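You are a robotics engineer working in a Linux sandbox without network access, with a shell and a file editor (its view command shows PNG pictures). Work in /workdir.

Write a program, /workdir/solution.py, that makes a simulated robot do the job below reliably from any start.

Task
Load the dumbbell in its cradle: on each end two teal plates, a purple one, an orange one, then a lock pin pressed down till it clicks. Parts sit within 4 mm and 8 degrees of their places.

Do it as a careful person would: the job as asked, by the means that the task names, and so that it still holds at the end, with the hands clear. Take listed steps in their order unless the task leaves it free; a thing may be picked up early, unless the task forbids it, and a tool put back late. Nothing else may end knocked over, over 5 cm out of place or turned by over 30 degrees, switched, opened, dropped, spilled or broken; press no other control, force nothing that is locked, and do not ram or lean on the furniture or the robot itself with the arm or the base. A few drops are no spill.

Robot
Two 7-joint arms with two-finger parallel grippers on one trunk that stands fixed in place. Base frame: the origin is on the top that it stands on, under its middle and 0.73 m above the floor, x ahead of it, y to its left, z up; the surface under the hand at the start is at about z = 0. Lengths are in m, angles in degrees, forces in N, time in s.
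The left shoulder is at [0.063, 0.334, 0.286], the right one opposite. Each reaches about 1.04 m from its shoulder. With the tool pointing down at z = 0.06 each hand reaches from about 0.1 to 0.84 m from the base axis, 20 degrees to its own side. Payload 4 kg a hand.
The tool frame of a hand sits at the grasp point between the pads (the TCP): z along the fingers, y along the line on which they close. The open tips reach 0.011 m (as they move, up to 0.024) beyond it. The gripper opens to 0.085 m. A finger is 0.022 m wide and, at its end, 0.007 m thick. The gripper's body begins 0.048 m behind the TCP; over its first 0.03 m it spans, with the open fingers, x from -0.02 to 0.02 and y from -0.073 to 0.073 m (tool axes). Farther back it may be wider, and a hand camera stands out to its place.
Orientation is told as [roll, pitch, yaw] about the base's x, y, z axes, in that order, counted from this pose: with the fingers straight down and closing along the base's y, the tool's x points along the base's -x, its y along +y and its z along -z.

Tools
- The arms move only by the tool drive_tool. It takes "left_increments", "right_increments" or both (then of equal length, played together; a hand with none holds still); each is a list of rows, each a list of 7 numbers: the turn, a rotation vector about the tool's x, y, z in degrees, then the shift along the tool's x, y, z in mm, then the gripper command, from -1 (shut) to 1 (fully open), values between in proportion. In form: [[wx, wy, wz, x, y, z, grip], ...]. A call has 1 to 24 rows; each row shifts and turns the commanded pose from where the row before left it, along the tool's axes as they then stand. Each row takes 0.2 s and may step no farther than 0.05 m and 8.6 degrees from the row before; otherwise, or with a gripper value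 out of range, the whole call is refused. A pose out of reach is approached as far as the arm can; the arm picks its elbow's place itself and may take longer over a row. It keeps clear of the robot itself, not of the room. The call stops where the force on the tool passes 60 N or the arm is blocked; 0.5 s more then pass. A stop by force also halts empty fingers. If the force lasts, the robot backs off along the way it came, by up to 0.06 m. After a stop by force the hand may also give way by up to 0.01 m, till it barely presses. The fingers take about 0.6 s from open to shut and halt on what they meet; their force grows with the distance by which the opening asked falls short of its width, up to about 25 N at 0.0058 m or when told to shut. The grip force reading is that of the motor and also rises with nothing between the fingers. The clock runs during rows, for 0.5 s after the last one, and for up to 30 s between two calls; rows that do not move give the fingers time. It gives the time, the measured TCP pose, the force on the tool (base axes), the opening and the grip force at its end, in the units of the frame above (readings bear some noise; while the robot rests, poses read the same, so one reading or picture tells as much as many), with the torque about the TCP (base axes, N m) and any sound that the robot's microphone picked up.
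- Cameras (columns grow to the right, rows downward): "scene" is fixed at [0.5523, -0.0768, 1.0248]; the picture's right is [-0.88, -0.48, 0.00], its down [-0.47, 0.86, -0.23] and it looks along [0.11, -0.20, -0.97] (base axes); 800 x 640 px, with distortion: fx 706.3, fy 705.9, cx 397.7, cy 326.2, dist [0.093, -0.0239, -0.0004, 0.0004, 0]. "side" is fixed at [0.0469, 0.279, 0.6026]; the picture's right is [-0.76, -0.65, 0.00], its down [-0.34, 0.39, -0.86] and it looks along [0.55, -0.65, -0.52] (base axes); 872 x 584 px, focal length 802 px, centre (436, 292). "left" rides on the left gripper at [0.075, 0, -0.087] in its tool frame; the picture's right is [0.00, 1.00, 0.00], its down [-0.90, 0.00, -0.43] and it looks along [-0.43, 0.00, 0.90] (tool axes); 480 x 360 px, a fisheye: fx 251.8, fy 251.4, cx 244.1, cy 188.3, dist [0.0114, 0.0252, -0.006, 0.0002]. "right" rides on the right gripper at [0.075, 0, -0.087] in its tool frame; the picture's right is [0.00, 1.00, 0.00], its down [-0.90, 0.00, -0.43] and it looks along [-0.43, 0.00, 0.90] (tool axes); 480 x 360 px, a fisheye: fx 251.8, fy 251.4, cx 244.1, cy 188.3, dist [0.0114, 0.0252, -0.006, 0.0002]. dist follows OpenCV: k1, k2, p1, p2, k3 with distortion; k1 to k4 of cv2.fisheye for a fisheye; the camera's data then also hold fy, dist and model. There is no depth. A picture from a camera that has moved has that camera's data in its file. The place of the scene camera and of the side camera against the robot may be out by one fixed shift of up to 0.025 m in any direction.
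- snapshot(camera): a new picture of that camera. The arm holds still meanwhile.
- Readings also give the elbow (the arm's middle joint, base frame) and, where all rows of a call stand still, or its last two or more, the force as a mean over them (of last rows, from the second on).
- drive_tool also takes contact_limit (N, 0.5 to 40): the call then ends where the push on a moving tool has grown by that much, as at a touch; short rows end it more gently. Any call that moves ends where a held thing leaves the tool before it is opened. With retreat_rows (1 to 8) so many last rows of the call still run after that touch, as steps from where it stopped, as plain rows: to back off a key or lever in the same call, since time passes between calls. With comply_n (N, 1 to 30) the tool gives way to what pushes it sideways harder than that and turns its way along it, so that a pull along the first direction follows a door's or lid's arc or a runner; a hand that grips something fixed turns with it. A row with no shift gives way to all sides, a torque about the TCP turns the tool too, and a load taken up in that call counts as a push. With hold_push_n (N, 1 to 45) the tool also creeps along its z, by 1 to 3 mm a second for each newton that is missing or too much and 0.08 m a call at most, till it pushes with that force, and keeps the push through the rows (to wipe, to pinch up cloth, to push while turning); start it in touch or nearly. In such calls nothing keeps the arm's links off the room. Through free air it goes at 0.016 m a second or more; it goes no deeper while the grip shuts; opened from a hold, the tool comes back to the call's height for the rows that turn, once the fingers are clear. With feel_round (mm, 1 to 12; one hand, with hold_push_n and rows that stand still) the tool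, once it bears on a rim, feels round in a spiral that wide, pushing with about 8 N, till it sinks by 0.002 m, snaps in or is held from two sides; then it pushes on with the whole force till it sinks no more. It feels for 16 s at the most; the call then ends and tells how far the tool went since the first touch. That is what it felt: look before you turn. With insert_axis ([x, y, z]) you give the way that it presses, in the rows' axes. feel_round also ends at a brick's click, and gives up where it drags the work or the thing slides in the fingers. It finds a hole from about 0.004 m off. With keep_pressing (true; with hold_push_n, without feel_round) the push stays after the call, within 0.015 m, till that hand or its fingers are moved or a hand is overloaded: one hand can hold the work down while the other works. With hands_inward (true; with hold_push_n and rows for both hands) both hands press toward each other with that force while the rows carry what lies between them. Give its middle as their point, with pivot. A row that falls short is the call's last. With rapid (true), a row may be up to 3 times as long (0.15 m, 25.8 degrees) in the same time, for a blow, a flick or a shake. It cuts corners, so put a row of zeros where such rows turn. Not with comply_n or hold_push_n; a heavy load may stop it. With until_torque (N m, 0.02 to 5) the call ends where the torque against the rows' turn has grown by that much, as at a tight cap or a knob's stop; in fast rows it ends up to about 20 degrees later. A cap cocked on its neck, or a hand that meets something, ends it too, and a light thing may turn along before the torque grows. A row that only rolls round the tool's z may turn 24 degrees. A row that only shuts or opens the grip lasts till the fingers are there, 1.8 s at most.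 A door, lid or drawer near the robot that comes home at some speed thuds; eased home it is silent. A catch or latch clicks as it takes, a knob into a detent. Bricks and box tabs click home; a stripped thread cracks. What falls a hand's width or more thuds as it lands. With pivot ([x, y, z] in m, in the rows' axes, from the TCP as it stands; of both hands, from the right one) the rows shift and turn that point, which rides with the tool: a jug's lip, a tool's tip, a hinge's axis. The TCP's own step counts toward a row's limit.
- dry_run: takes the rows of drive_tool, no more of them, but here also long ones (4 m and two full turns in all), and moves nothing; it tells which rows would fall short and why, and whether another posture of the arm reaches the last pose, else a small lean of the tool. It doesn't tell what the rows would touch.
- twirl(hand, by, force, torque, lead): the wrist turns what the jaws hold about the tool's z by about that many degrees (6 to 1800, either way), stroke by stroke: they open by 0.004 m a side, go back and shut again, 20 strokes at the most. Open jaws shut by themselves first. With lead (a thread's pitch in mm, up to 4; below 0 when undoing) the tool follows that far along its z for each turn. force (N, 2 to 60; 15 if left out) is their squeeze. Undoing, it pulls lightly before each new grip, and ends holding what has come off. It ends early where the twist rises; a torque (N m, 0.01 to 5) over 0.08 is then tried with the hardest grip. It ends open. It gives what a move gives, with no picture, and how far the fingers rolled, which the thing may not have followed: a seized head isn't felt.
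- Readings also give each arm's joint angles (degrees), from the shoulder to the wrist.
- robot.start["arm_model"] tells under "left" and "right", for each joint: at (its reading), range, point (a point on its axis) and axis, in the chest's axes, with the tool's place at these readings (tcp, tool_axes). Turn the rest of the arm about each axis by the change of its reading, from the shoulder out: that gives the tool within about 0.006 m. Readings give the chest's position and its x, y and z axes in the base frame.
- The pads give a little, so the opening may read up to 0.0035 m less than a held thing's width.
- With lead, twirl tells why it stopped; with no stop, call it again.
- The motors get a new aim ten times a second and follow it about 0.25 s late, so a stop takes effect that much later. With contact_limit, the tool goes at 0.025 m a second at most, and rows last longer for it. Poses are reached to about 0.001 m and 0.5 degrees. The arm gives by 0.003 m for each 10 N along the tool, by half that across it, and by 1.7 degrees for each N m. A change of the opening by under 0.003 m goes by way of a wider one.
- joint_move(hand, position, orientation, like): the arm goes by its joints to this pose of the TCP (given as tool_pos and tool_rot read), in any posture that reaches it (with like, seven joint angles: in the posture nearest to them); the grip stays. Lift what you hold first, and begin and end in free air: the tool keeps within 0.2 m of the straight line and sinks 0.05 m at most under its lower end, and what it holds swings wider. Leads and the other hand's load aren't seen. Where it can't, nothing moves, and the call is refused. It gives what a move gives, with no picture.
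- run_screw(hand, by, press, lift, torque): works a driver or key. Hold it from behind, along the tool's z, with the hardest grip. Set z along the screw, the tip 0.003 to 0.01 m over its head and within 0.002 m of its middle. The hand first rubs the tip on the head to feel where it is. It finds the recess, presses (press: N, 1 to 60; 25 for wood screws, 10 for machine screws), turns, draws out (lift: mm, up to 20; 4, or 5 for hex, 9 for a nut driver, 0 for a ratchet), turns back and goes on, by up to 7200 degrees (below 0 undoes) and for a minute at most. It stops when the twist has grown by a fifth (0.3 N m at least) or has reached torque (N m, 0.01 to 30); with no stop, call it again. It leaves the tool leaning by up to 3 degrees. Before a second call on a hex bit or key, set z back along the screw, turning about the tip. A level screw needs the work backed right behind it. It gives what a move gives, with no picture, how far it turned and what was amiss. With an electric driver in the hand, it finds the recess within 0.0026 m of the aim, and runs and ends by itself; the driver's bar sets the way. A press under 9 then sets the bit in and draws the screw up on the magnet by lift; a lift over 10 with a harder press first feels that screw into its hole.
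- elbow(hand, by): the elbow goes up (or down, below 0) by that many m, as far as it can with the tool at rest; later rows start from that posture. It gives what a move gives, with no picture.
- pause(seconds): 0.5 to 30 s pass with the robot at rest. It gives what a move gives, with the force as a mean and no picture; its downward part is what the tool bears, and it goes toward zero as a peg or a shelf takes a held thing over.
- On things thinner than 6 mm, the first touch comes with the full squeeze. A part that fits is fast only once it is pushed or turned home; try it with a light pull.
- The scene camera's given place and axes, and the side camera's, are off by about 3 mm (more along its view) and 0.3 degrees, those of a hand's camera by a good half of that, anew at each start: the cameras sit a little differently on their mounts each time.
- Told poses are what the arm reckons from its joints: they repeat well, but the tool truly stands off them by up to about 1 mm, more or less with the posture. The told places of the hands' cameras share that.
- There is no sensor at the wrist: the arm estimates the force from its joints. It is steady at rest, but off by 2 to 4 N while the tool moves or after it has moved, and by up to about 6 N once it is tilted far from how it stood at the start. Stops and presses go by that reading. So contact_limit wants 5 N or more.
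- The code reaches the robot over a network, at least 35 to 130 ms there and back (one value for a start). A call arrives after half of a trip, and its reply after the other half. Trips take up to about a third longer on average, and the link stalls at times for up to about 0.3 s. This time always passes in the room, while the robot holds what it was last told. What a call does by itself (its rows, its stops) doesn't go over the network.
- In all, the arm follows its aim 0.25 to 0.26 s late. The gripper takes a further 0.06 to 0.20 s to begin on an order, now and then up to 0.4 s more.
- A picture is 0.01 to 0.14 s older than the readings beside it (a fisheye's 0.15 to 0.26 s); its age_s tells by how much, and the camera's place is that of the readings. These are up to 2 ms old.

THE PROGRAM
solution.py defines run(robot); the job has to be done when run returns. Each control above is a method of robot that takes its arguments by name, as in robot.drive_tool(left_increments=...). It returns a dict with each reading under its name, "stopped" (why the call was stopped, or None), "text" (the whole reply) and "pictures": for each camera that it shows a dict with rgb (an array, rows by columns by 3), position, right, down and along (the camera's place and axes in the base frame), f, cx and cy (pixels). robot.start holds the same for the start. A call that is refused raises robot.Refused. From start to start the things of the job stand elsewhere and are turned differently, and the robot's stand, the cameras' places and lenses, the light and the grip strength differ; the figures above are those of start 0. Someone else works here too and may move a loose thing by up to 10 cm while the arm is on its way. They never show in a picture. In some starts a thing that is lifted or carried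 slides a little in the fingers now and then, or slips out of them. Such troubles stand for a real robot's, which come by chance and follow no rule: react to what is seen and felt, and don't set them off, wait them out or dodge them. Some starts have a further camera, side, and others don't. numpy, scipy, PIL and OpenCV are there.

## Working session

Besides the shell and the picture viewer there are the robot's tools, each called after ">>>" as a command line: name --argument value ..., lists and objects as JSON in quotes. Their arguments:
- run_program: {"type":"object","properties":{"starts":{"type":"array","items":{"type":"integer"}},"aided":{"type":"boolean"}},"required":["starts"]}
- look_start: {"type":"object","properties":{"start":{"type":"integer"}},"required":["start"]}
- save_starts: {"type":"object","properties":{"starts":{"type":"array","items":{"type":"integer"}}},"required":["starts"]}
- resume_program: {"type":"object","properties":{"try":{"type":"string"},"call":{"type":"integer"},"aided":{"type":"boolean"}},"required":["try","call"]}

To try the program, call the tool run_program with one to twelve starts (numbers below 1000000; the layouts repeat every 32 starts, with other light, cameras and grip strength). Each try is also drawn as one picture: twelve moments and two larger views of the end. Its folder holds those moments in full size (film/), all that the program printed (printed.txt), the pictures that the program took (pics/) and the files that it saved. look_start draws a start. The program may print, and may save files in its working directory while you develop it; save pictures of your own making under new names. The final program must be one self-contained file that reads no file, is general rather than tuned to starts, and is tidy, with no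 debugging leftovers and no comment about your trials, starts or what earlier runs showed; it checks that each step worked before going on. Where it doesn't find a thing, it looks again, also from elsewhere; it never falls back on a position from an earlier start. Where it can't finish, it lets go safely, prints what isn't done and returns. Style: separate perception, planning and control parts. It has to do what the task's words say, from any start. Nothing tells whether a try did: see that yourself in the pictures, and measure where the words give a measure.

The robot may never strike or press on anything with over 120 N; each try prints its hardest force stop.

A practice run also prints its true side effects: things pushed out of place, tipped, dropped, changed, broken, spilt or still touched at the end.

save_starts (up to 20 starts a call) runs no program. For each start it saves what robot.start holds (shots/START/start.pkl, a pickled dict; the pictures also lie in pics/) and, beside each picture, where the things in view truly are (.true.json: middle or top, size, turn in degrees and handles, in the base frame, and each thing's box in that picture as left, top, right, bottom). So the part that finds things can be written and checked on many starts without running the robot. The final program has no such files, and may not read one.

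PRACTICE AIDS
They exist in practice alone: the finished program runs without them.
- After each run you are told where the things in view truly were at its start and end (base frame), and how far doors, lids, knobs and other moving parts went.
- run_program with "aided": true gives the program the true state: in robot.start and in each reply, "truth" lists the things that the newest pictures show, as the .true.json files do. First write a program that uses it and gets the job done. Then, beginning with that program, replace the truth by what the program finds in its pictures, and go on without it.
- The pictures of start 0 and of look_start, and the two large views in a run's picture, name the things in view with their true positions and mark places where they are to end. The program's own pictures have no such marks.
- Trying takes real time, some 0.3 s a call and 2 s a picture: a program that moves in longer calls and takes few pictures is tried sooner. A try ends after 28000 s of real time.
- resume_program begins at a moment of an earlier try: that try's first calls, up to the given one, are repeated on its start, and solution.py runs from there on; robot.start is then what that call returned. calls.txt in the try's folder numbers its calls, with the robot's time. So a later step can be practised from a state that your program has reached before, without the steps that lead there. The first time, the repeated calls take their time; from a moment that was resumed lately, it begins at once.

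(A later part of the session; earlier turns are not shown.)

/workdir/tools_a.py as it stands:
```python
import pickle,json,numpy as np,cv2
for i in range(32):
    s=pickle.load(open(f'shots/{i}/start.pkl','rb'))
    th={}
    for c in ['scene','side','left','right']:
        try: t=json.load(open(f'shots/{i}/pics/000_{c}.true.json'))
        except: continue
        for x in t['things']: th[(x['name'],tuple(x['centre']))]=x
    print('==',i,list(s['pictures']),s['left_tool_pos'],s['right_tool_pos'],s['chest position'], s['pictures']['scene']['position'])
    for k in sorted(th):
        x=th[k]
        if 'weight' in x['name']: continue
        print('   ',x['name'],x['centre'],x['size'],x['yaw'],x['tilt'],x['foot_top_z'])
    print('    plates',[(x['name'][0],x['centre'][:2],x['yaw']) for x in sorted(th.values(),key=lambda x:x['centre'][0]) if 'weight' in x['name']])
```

View /workdir/v/g0.png

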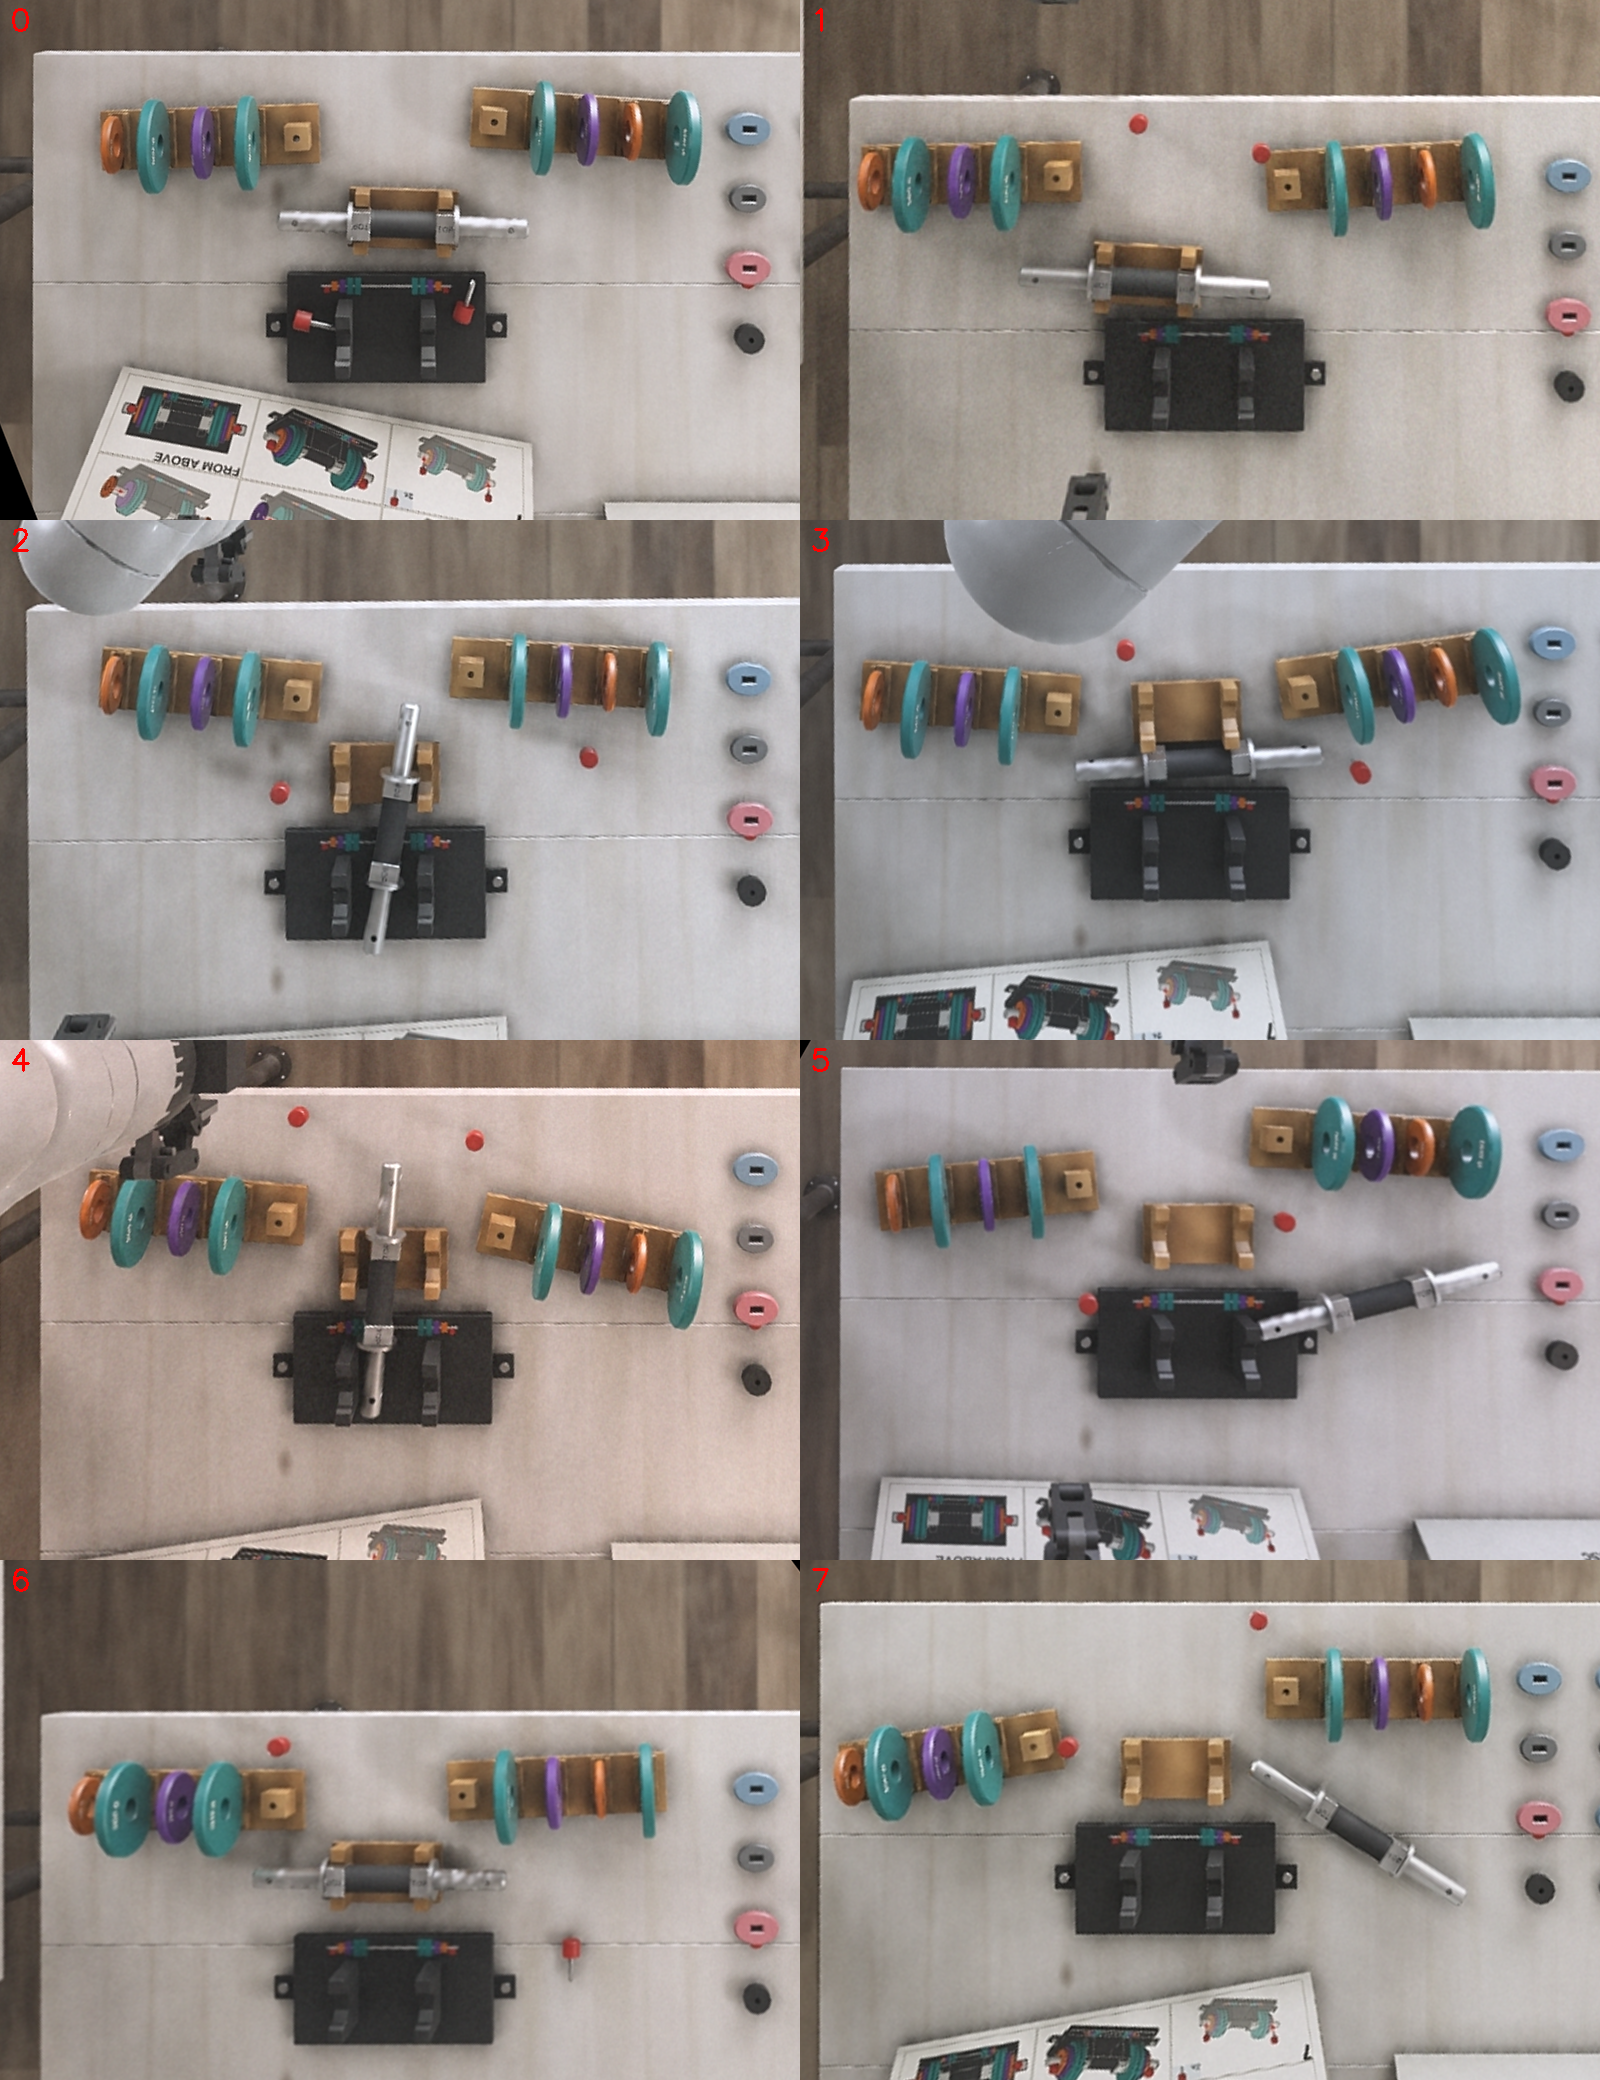

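View /workdir/v/g1.png

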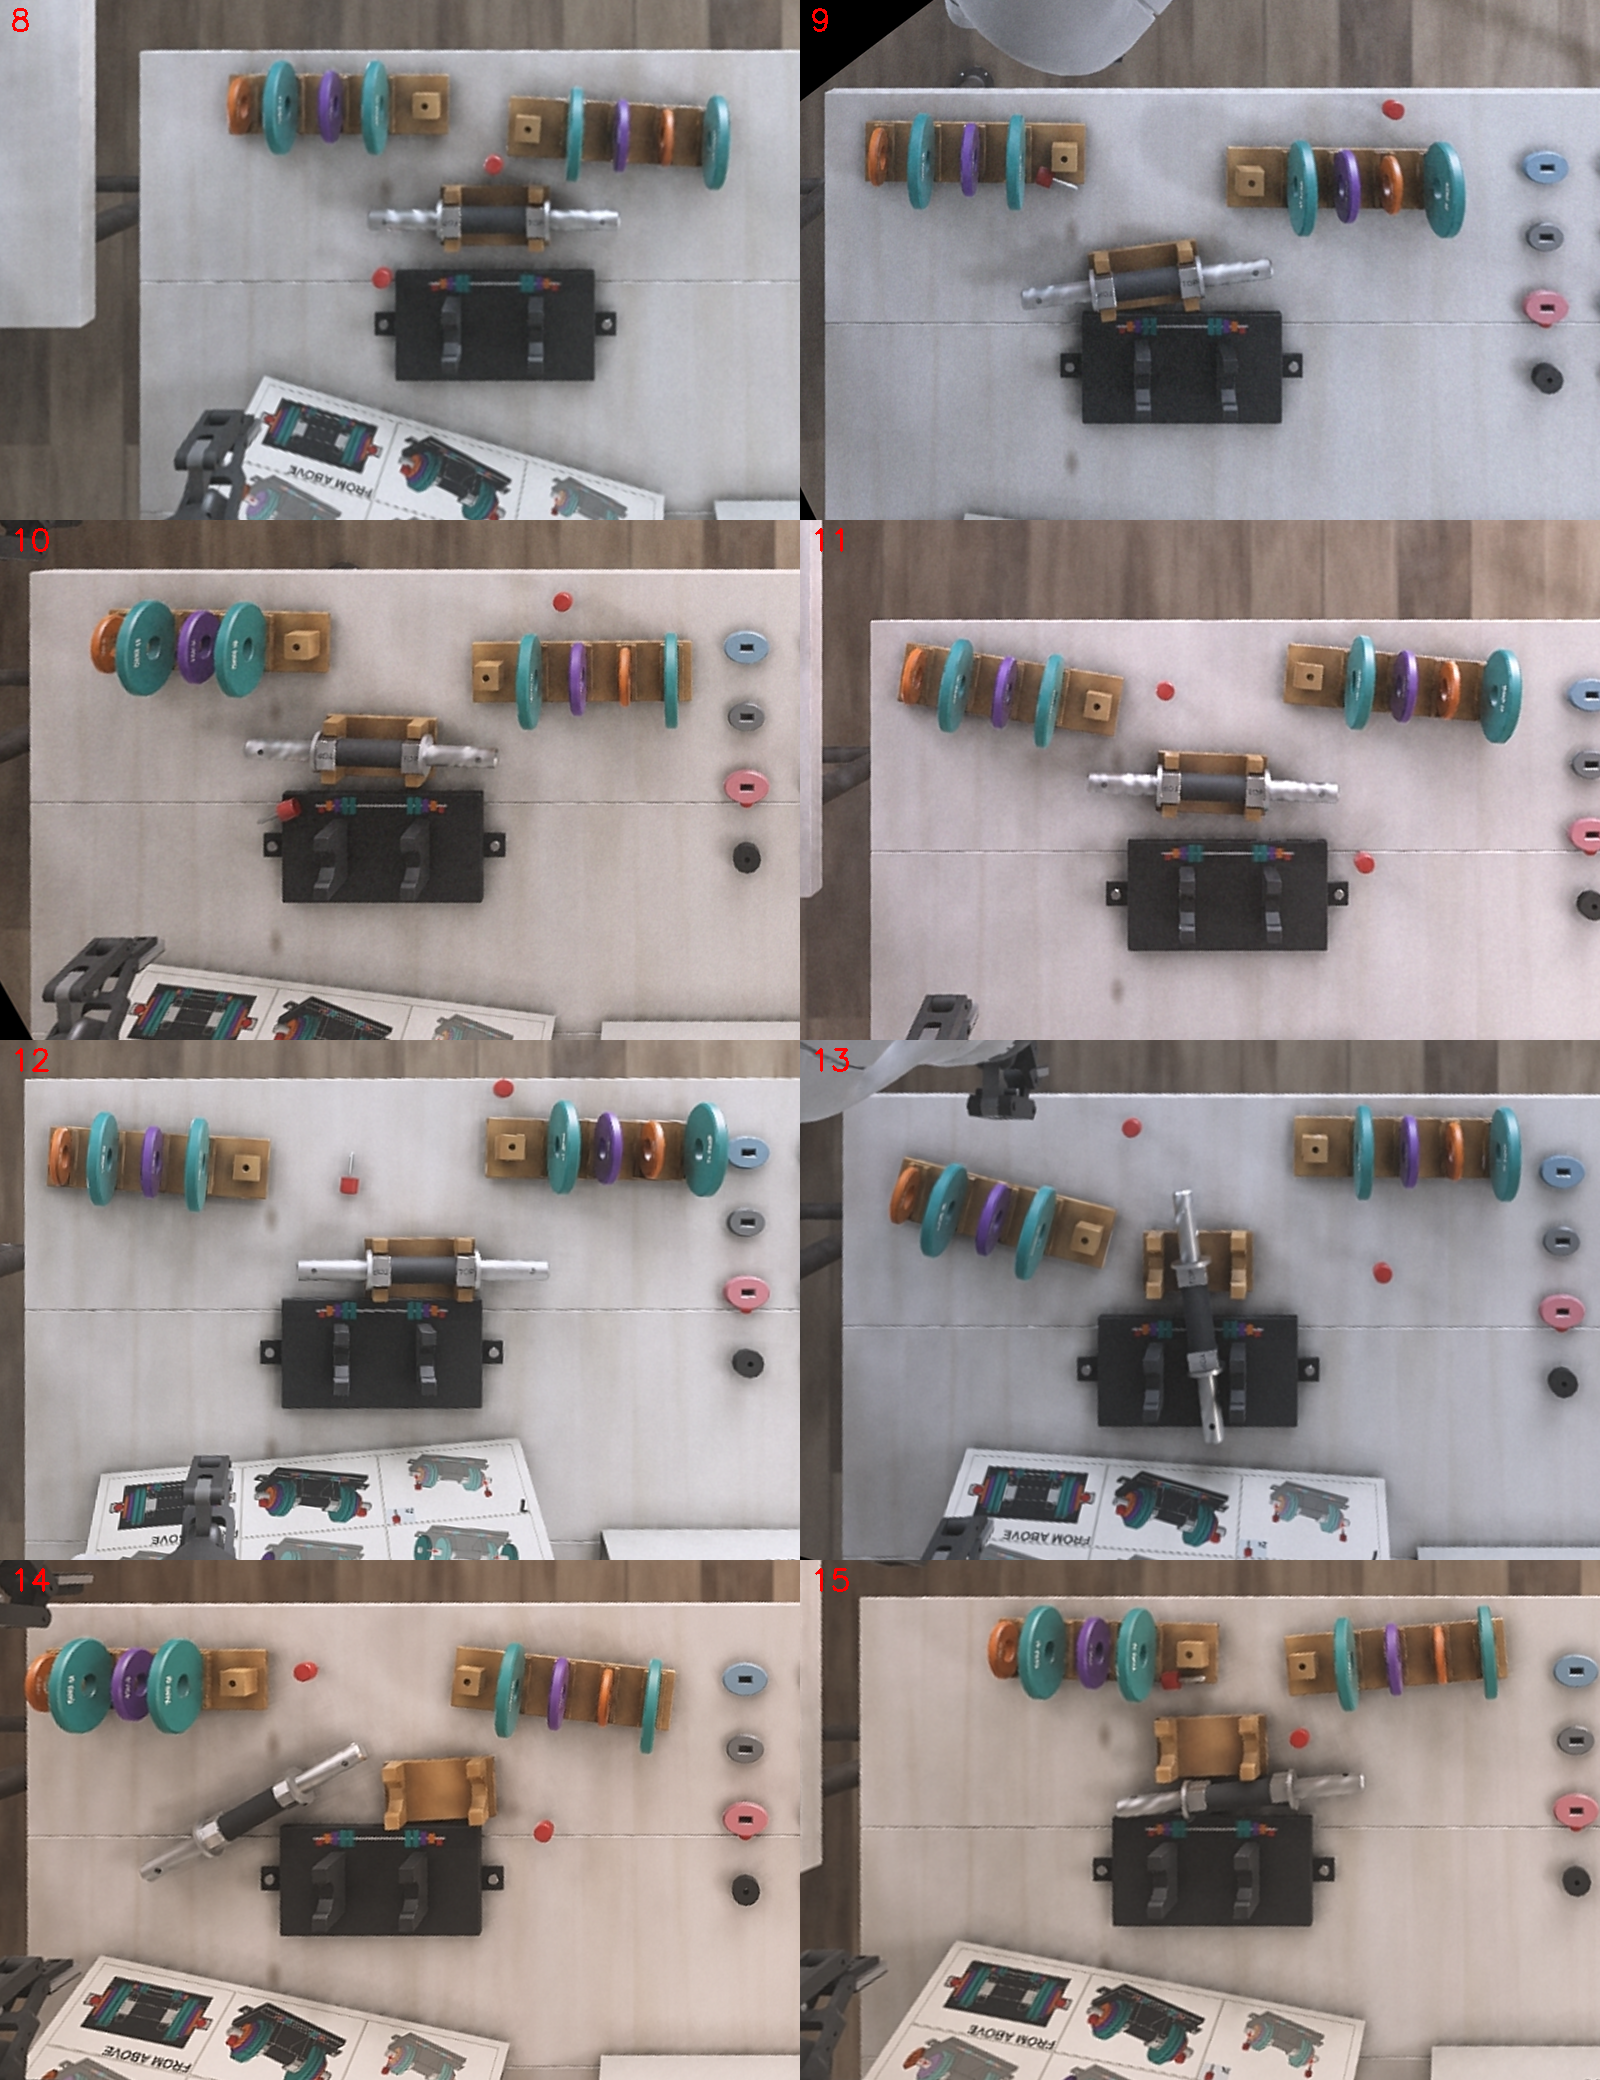

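View /workdir/v/g2.png

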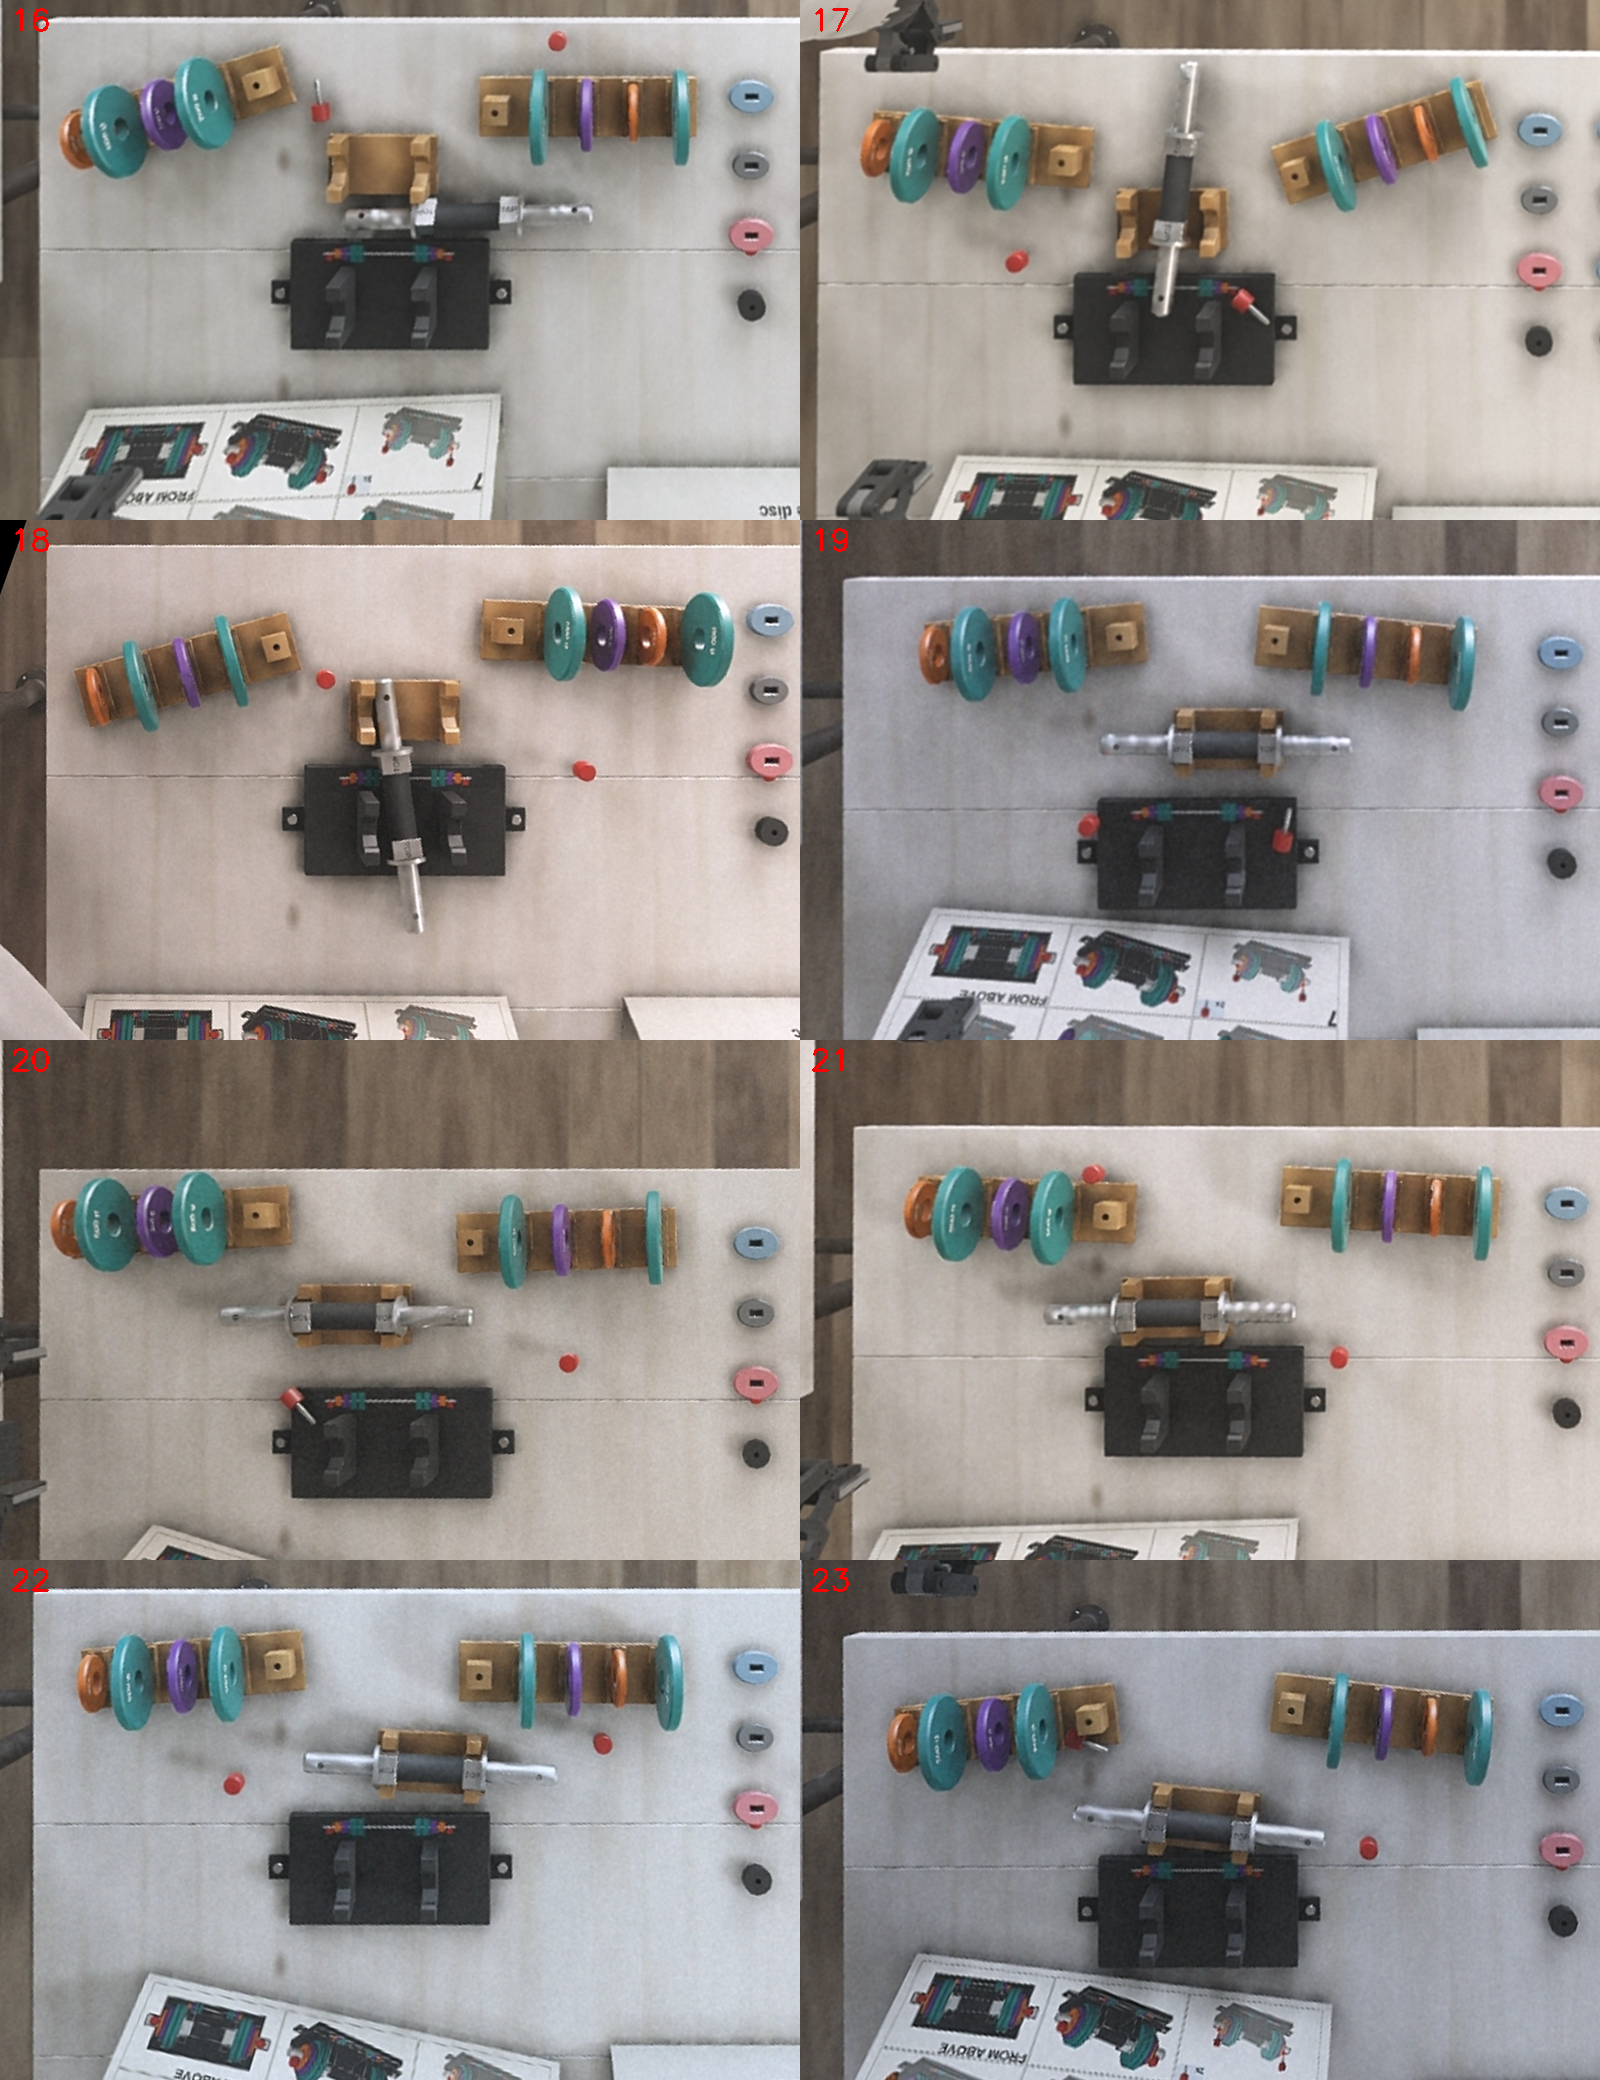

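View /workdir/v/g3.png

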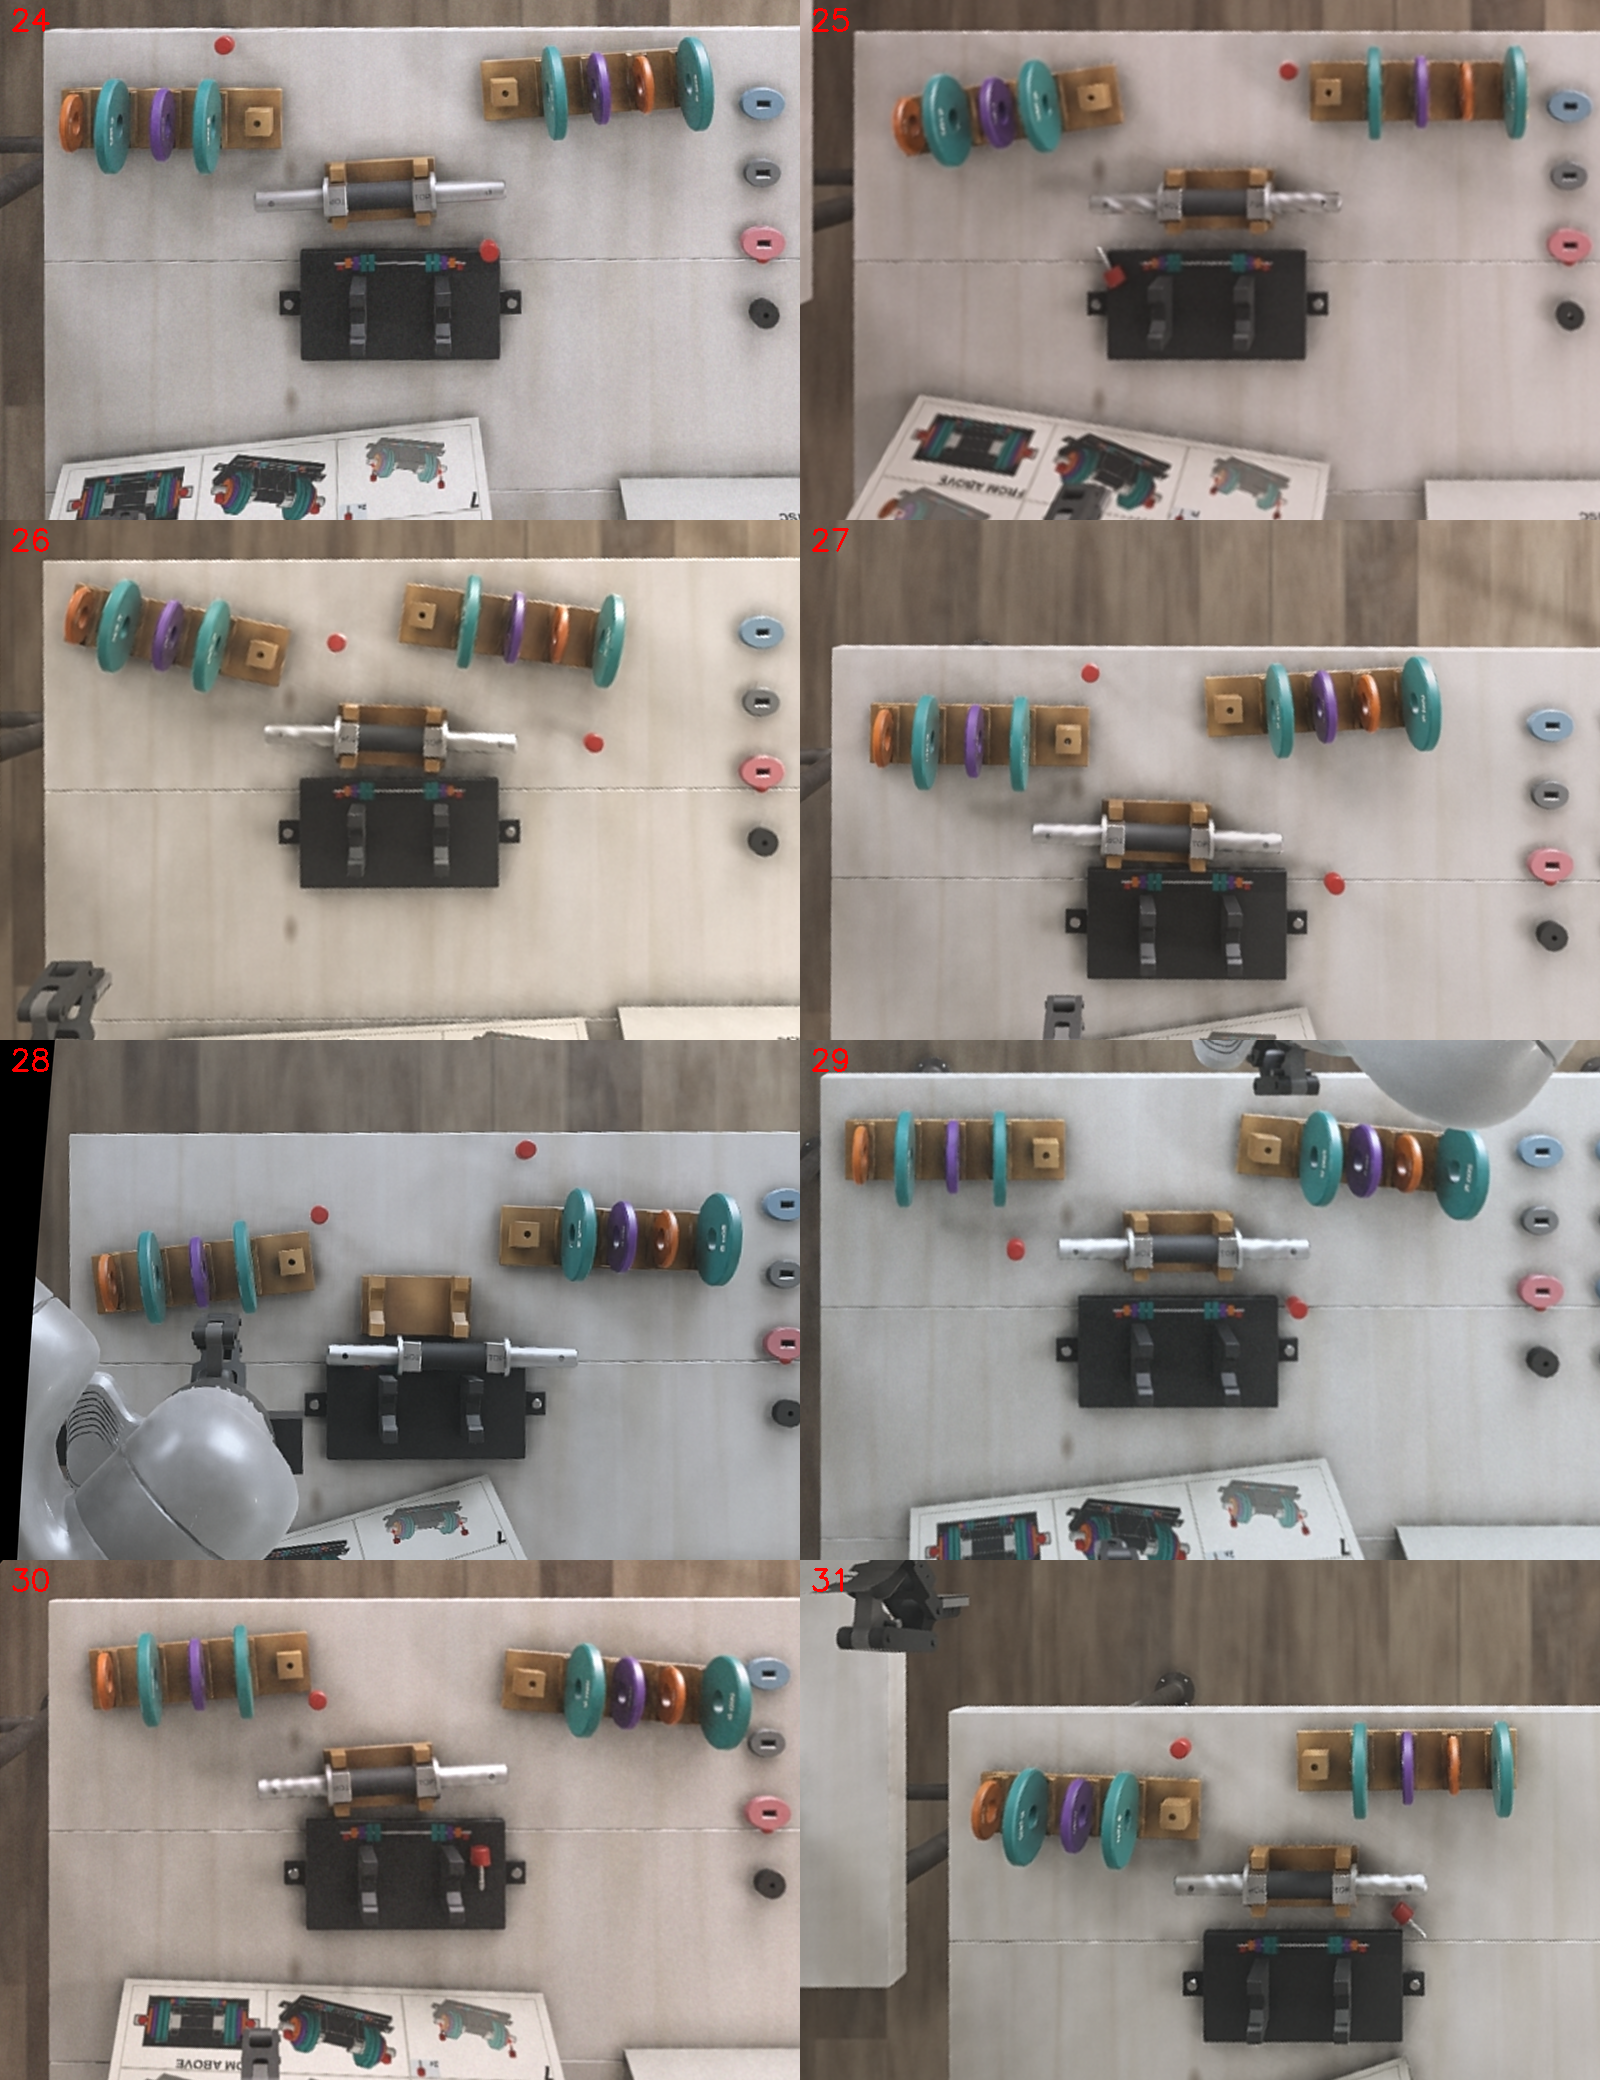

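```bash
mkdir -p /workdir/dev; cd /workdir; mv cam.py tools_a.py dev/; cat > dev/x_base.py <<'E'
import numpy as np, pickle, time, os, sys
from scipy.spatial.transform import Rotation as Rot
R0=np.diag([-1.,1,-1])
def rpy(r,p,y): return Rot.from_euler('xyz',[r,p,y],degrees=True).as_matrix()@R0
def rx(a): return Rot.from_euler('x',a,degrees=True).as_matrix()
def ry(a): return Rot.from_euler('y',a,degrees=True).as_matrix()
def rz(a): return Rot.from_euler('z',a,degrees=True).as_matrix()
def down(yaw): return rz(yaw)@R0
CAM=np.array([.075,0,-.087]);LOOK=np.array([-.432,0,.902])
class X:
    def __init__(s,robot,hand='right'):
        s.r=robot;s.h=hand;s.last=robot.start;s.g=1.;s.n=0;s.shots=[]
    def pose(s): return np.array(s.last[s.h+'_tool_pos']),rpy(*s.last[s.h+'_tool_rot'])
    def rows(s,way,step=.04,turn=8.,g=None):
        p,R=s.pose();out=[]
        if g is not None: s.g=g
        for q,Q in way:
            q=p if q is None else np.array(q,float); Q=R if Q is None else Q
            w=Rot.from_matrix(R.T@Q).as_rotvec(degrees=True)
            n=max(1,int(np.ceil(max(np.linalg.norm(q-p)/step,np.linalg.norm(w)/turn))))
            d=(q-p)/n
            for i in range(n):
                out.append([*(w/n),*(R.T@d*1000),s.g]); R=R@Rot.from_rotvec(w/n,degrees=True).as_matrix()
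            p=q
        return [[float(v) for v in r] for r in out]
    def drive(s,rows,**k):
        for i in range(0,len(rows),24):
            s.last=s.r.drive_tool(**{s.h+'_increments':rows[i:i+24]},**k)
            if s.last['stopped']: print('STOP',s.last['stopped']);break
        return s.last
    def go(s,p=None,R=None,step=.04,turn=8.,g=None,**k):
        s.drive(s.rows([(p,R)],step,turn,g),**k)
        return s.last
    def grip(s,g):
        s.g=g; return s.drive([[0,0,0,0,0,0,g]])
    def show(s,tag=''):
        l=s.last;h=s.h
        print(tag,'t',l['time_s'],l[h+'_tool_pos'],l[h+'_tool_rot'],'F',l[h+'_wrist_force'],'T',l[h+'_torque'],'gap',l[h+'_finger_gap'],l[h+'_finger_force'],'q',l[h+'_joint angles'],flush=True)
    def snap(s,tag,cam=None):
        cam=cam or s.h
        r=s.r.snapshot(camera=cam);p=dict(r['pictures'][cam]);p['tag']=tag;p['cam']=cam
        p['state']={k:v for k,v in s.last.items() if k not in('pictures',)}
        p['truth']=r.get('truth')
        s.shots.append(p);return r
    def view(s,t,R,d):
        return np.array(t)-R@(CAM+LOOK*d)
    def save(s): pickle.dump(s.shots,open('shots.pkl','wb'))
E
cat dev/x_base.py > solution.py; cat >> solution.py <<'E'
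def run(robot):
    print([a for a in dir(robot) if not a.startswith('_')], os.getcwd(), sys.version, os.cpu_count())
    print(os.path.exists('/workdir/dev/cam.py'))
    x=X(robot)
    t=time.time()
    r=x.go([.45,-.38,.25],down(90));print(time.time()-t,list(r.keys()),list(r['pictures']));print(r['text'])
    r=x.go([.45,-.38,.25],down(90));x.show()
    t=time.time();r=x.snap('a');print(time.time()-t,list(r.keys()));print(r['text'])
    for X_ in (.76,.78,.80,.83):
        rows=x.rows([([X_,-.216,.085],down(90))],step=1,turn=90)
        try:
            r=robot.dry_run(right_increments=rows);print(X_,r['text'],list(r.keys()))
        except Exception as e: print(e)
    def look(tag,t,R,d):
        p=x.view(t,R,d)
        x.go(p,R); x.show(tag+str(p.round(4))); x.snap(tag)
    C=[.54,-.405,.04]
    look('c90',C,down(90),.2)
    look('c90v',C,rx(-25)@down(90),.2)
    look('b90v',[.557,-.305,.03],rx(-25)@down(90),.2)
    look('b90',[.60,-.305,.03],down(90),.2)
    look('r90',[.40,-.222,.04],down(90),.22)
    look('c135',C,down(135),.2)
    look('c180',[.5,-.405,.04],down(180),.2)
    look('c180t',[.5,-.405,.04],ry(25)@down(180),.2)
    look('b180t',[.6,-.305,.03],ry(25)@down(180),.21)
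    look('r180t',[.42,-.222,.04],ry(15)@down(180),.22)
    look('c225',C,down(225),.2)
    look('c270',C,down(270),.2)
    look('b270',[.50,-.305,.03],down(270),.2)
    look('r270',[.36,-.222,.04],down(270),.22)
    look('r270t',[.36,-.222,.03],rx(-45)@down(270),.22)
    look('c270t',C,rx(-35)@down(270),.2)
    x.go([.5,-.3,.25],down(270))
    for g in (1,.5,0,-.5,-1):
        x.grip(g);x.show('g%s'%g);x.snap('g%s'%g)
    x.save()
E
```

```text
(no output)
```

>>> run_program --starts '[0]' --aided true

```text
start 0: the program ran to its end; ended at 42 s after 50 calls; force stops 0; side effects: db plate l1 is still touched; picture: runs/003_start0/film.png
truly, at the start (base frame, m): dumbbell bar middle [0.557, -0.305, 0.032], turned 178.0 degrees; large weight plate middle [0.317, -0.225, 0.054], turned -88.0 degrees; large weight plate middle [0.407, -0.222, 0.054], turned -88.0 degrees; medium weight plate middle [0.362, -0.224, 0.044], turned -88.0 degrees; small weight plate middle [0.272, -0.227, 0.037], turned -88.0 degrees; large weight plate middle [0.69, -0.207, 0.054], turned -94.0 degrees; large weight plate middle [0.825, -0.216, 0.054], turned -94.0 degrees; medium weight plate middle [0.735, -0.21, 0.044], turned -94.0 degrees; small weight plate middle [0.78, -0.213, 0.037], turned -94.0 degrees; lock pin middle [0.47, -0.407, 0.021], turned -102.0 degrees; lock pin middle [0.621, -0.384, 0.021], turned -18.0 degrees; dumbbell leaflet middle [0.463, -0.589, 0.133], turned 169.0 degrees; bar rest middle [0.557, -0.305, 0.019], turned 178.0 degrees; plate rack middle [0.362, -0.224, 0.019], turned -178.0 degrees
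truly, at the end (base frame, m): dumbbell bar middle [0.557, -0.305, 0.032], turned 178.0 degrees; large weight plate middle [0.317, -0.225, 0.055], turned -88.0 degrees; large weight plate middle [0.415, -0.222, 0.055], turned -88.0 degrees; medium weight plate middle [0.362, -0.224, 0.045], turned -88.0 degrees; small weight plate middle [0.272, -0.227, 0.038], turned -88.0 degrees; large weight plate middle [0.69, -0.207, 0.054], turned -94.0 degrees; large weight plate middle [0.825, -0.216, 0.054], turned -94.0 degrees; medium weight plate middle [0.735, -0.21, 0.044], turned -94.0 degrees; small weight plate middle [0.78, -0.213, 0.037], turned -94.0 degrees; lock pin middle [0.47, -0.407, 0.021], turned -102.0 degrees; lock pin middle [0.621, -0.384, 0.021], turned -18.0 degrees; plate rack middle [0.362, -0.224, 0.019], turned -178.0 degrees; bar rest middle [0.557, -0.305, 0.019], turned 178.0 degrees; plate rack middle [0.735, -0.21, 0.019], turned 176.0 degrees; dumbbell leaflet middle [0.463, -0.589, 0.133], turned 169.0 degrees
4, 50.0, 1.7]
c180t[ 0.5498 -0.405   0.1198] t 17.6 [0.5492, -0.4056, 0.1195] [-0.2, -25.1, 180.0] F [-0.9, 0.9, -0.7] T [-0.05, 0.04, -0.11] gap 0.0851 0.1 q [-11.0, 54.5, -8.8, 60.8, 8.7, 90.3, 2.3]
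b180t[ 0.6575 -0.305   0.1162] t 19.4 [0.653, -0.3083, 0.115] [0.5, -24.8, 179.6] F [-0.4, -0.9, 0.2] T [0.22, -0.09, -0.17] gap 0.0851 0.0 q [1.2, 76.7, -7.4, 11.2, 6.4, 117.0, -3.1]
r180t[ 0.4682 -0.222   0.1425] t 21.6 [0.4677, -0.2216, 0.1435] [0.0, -14.9, -179.7] F [1.0, 0.0, -0.9] T [0.07, 0.14, -0.08] gap 0.0851 0.1 q [9.3, 35.8, -4.9, 90.3, -0.6, 68.4, -13.1]
c225[ 0.5481 -0.3969  0.1334] t 24.2 [0.5474, -0.3969, 0.1326] [-0.4, -0.1, -135.3] F [-0.7, 0.6, -0.5] T [-0.09, 0.01, -0.04] gap 0.0851 0.0 q [-17.1, 36.2, -14.3, 91.2, 10.1, 54.3, 44.2]
c270[ 0.54   -0.3936  0.1334] t 26.0 [0.5402, -0.3934, 0.1336] [0.1, 0.1, -89.5] F [0.5, -0.1, 0.0] T [0.17, 0.17, -0.11] gap 0.0851 0.2 q [-24.5, 37.0, -26.5, 93.0, 19.1, 54.4, 81.9]
b270[ 0.5    -0.2936  0.1234] t 27.9 [0.5006, -0.2949, 0.1221] [0.2, -0.1, -90.1] F [1.2, 0.1, 1.0] T [-0.06, 0.26, 0.02] gap 0.0851 0.1 q [-13.2, 33.5, -26.1, 102.4, 19.1, 48.3, 67.9]
r270[ 0.36   -0.202   0.1514] t 29.5 [0.3603, -0.2014, 0.1525] [0.0, -0.1, -90.2] F [2.6, -0.2, -0.4] T [0.02, 0.42, -0.04] gap 0.0851 0.0 q [-2.1, 18.4, -31.2, 120.6, 13.7, 44.3, 52.1]
r270t[ 0.36   -0.129   0.0946] t 31.3 [0.3593, -0.1292, 0.0944] [0.2, -44.9, -90.2] F [-0.6, -0.7, 1.0] T [0.52, -0.2, -0.11] gap 0.0851 0.1 q [46.0, 50.6, -13.9, 91.7, 32.3, 82.8, 13.8]
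c270t[ 0.54   -0.3421  0.11  ] t 36.5 [0.4245, -0.2048, 0.0997] [-0.4, -41.5, -89.7] F [-1.0, 0.7, -1.0] T [-0.03, -0.1, -0.08] gap 0.0851 0.0 q [83.0, 85.7, 95.6, 98.4, -44.9, 83.5, 105.5]
g1 t 38.0 [0.4243, -0.2046, 0.0997] [-0.3, -41.6, -89.7] F [-0.7, 0.5, -0.8] T [0.12, -0.1, 0.03] gap 0.0851 0.0 q [83.1, 85.7, 95.6, 98.5, -44.9, 83.4, 105.4]
g0.5 t 39.2 [0.4243, -0.2046, 0.0996] [-0.3, -41.6, -89.7] F [-0.5, 0.8, -0.8] T [0.07, -0.08, 0.0] gap 0.064 0.1 q [83.1, 85.7, 95.6, 98.5, -44.9, 83.4, 105.4]
g0 t 40.2 [0.4242, -0.2046, 0.0996] [-0.3, -41.6, -89.7] F [-0.6, 0.8, -0.8] T [0.13, -0.04, -0.02] gap 0.0422 0.1 q [83.1, 85.7, 95.6, 98.5, -44.9, 83.4, 105.4]
g-0.5 t 41.2 [0.4234, -0.2043, 0.0998] [-0.5, -41.6, -89.6] F [-2.4, 0.6, 0.3] T [0.12, -0.07, -0.04] gap 0.0215 1.1 q [83.1, 85.7, 95.6, 98.5, -44.8, 83.6, 105.4]
g-1 t 42.2 [0.4211, -0.2048, 0.1001] [-1.6, -41.3, -88.8] F [-8.4, 1.9, 2.0] T [0.03, 0.65, 0.02] gap 0.0155 24.0 q [83.0, 85.3, 95.3, 98.5, -44.6, 83.9, 106.0]
```

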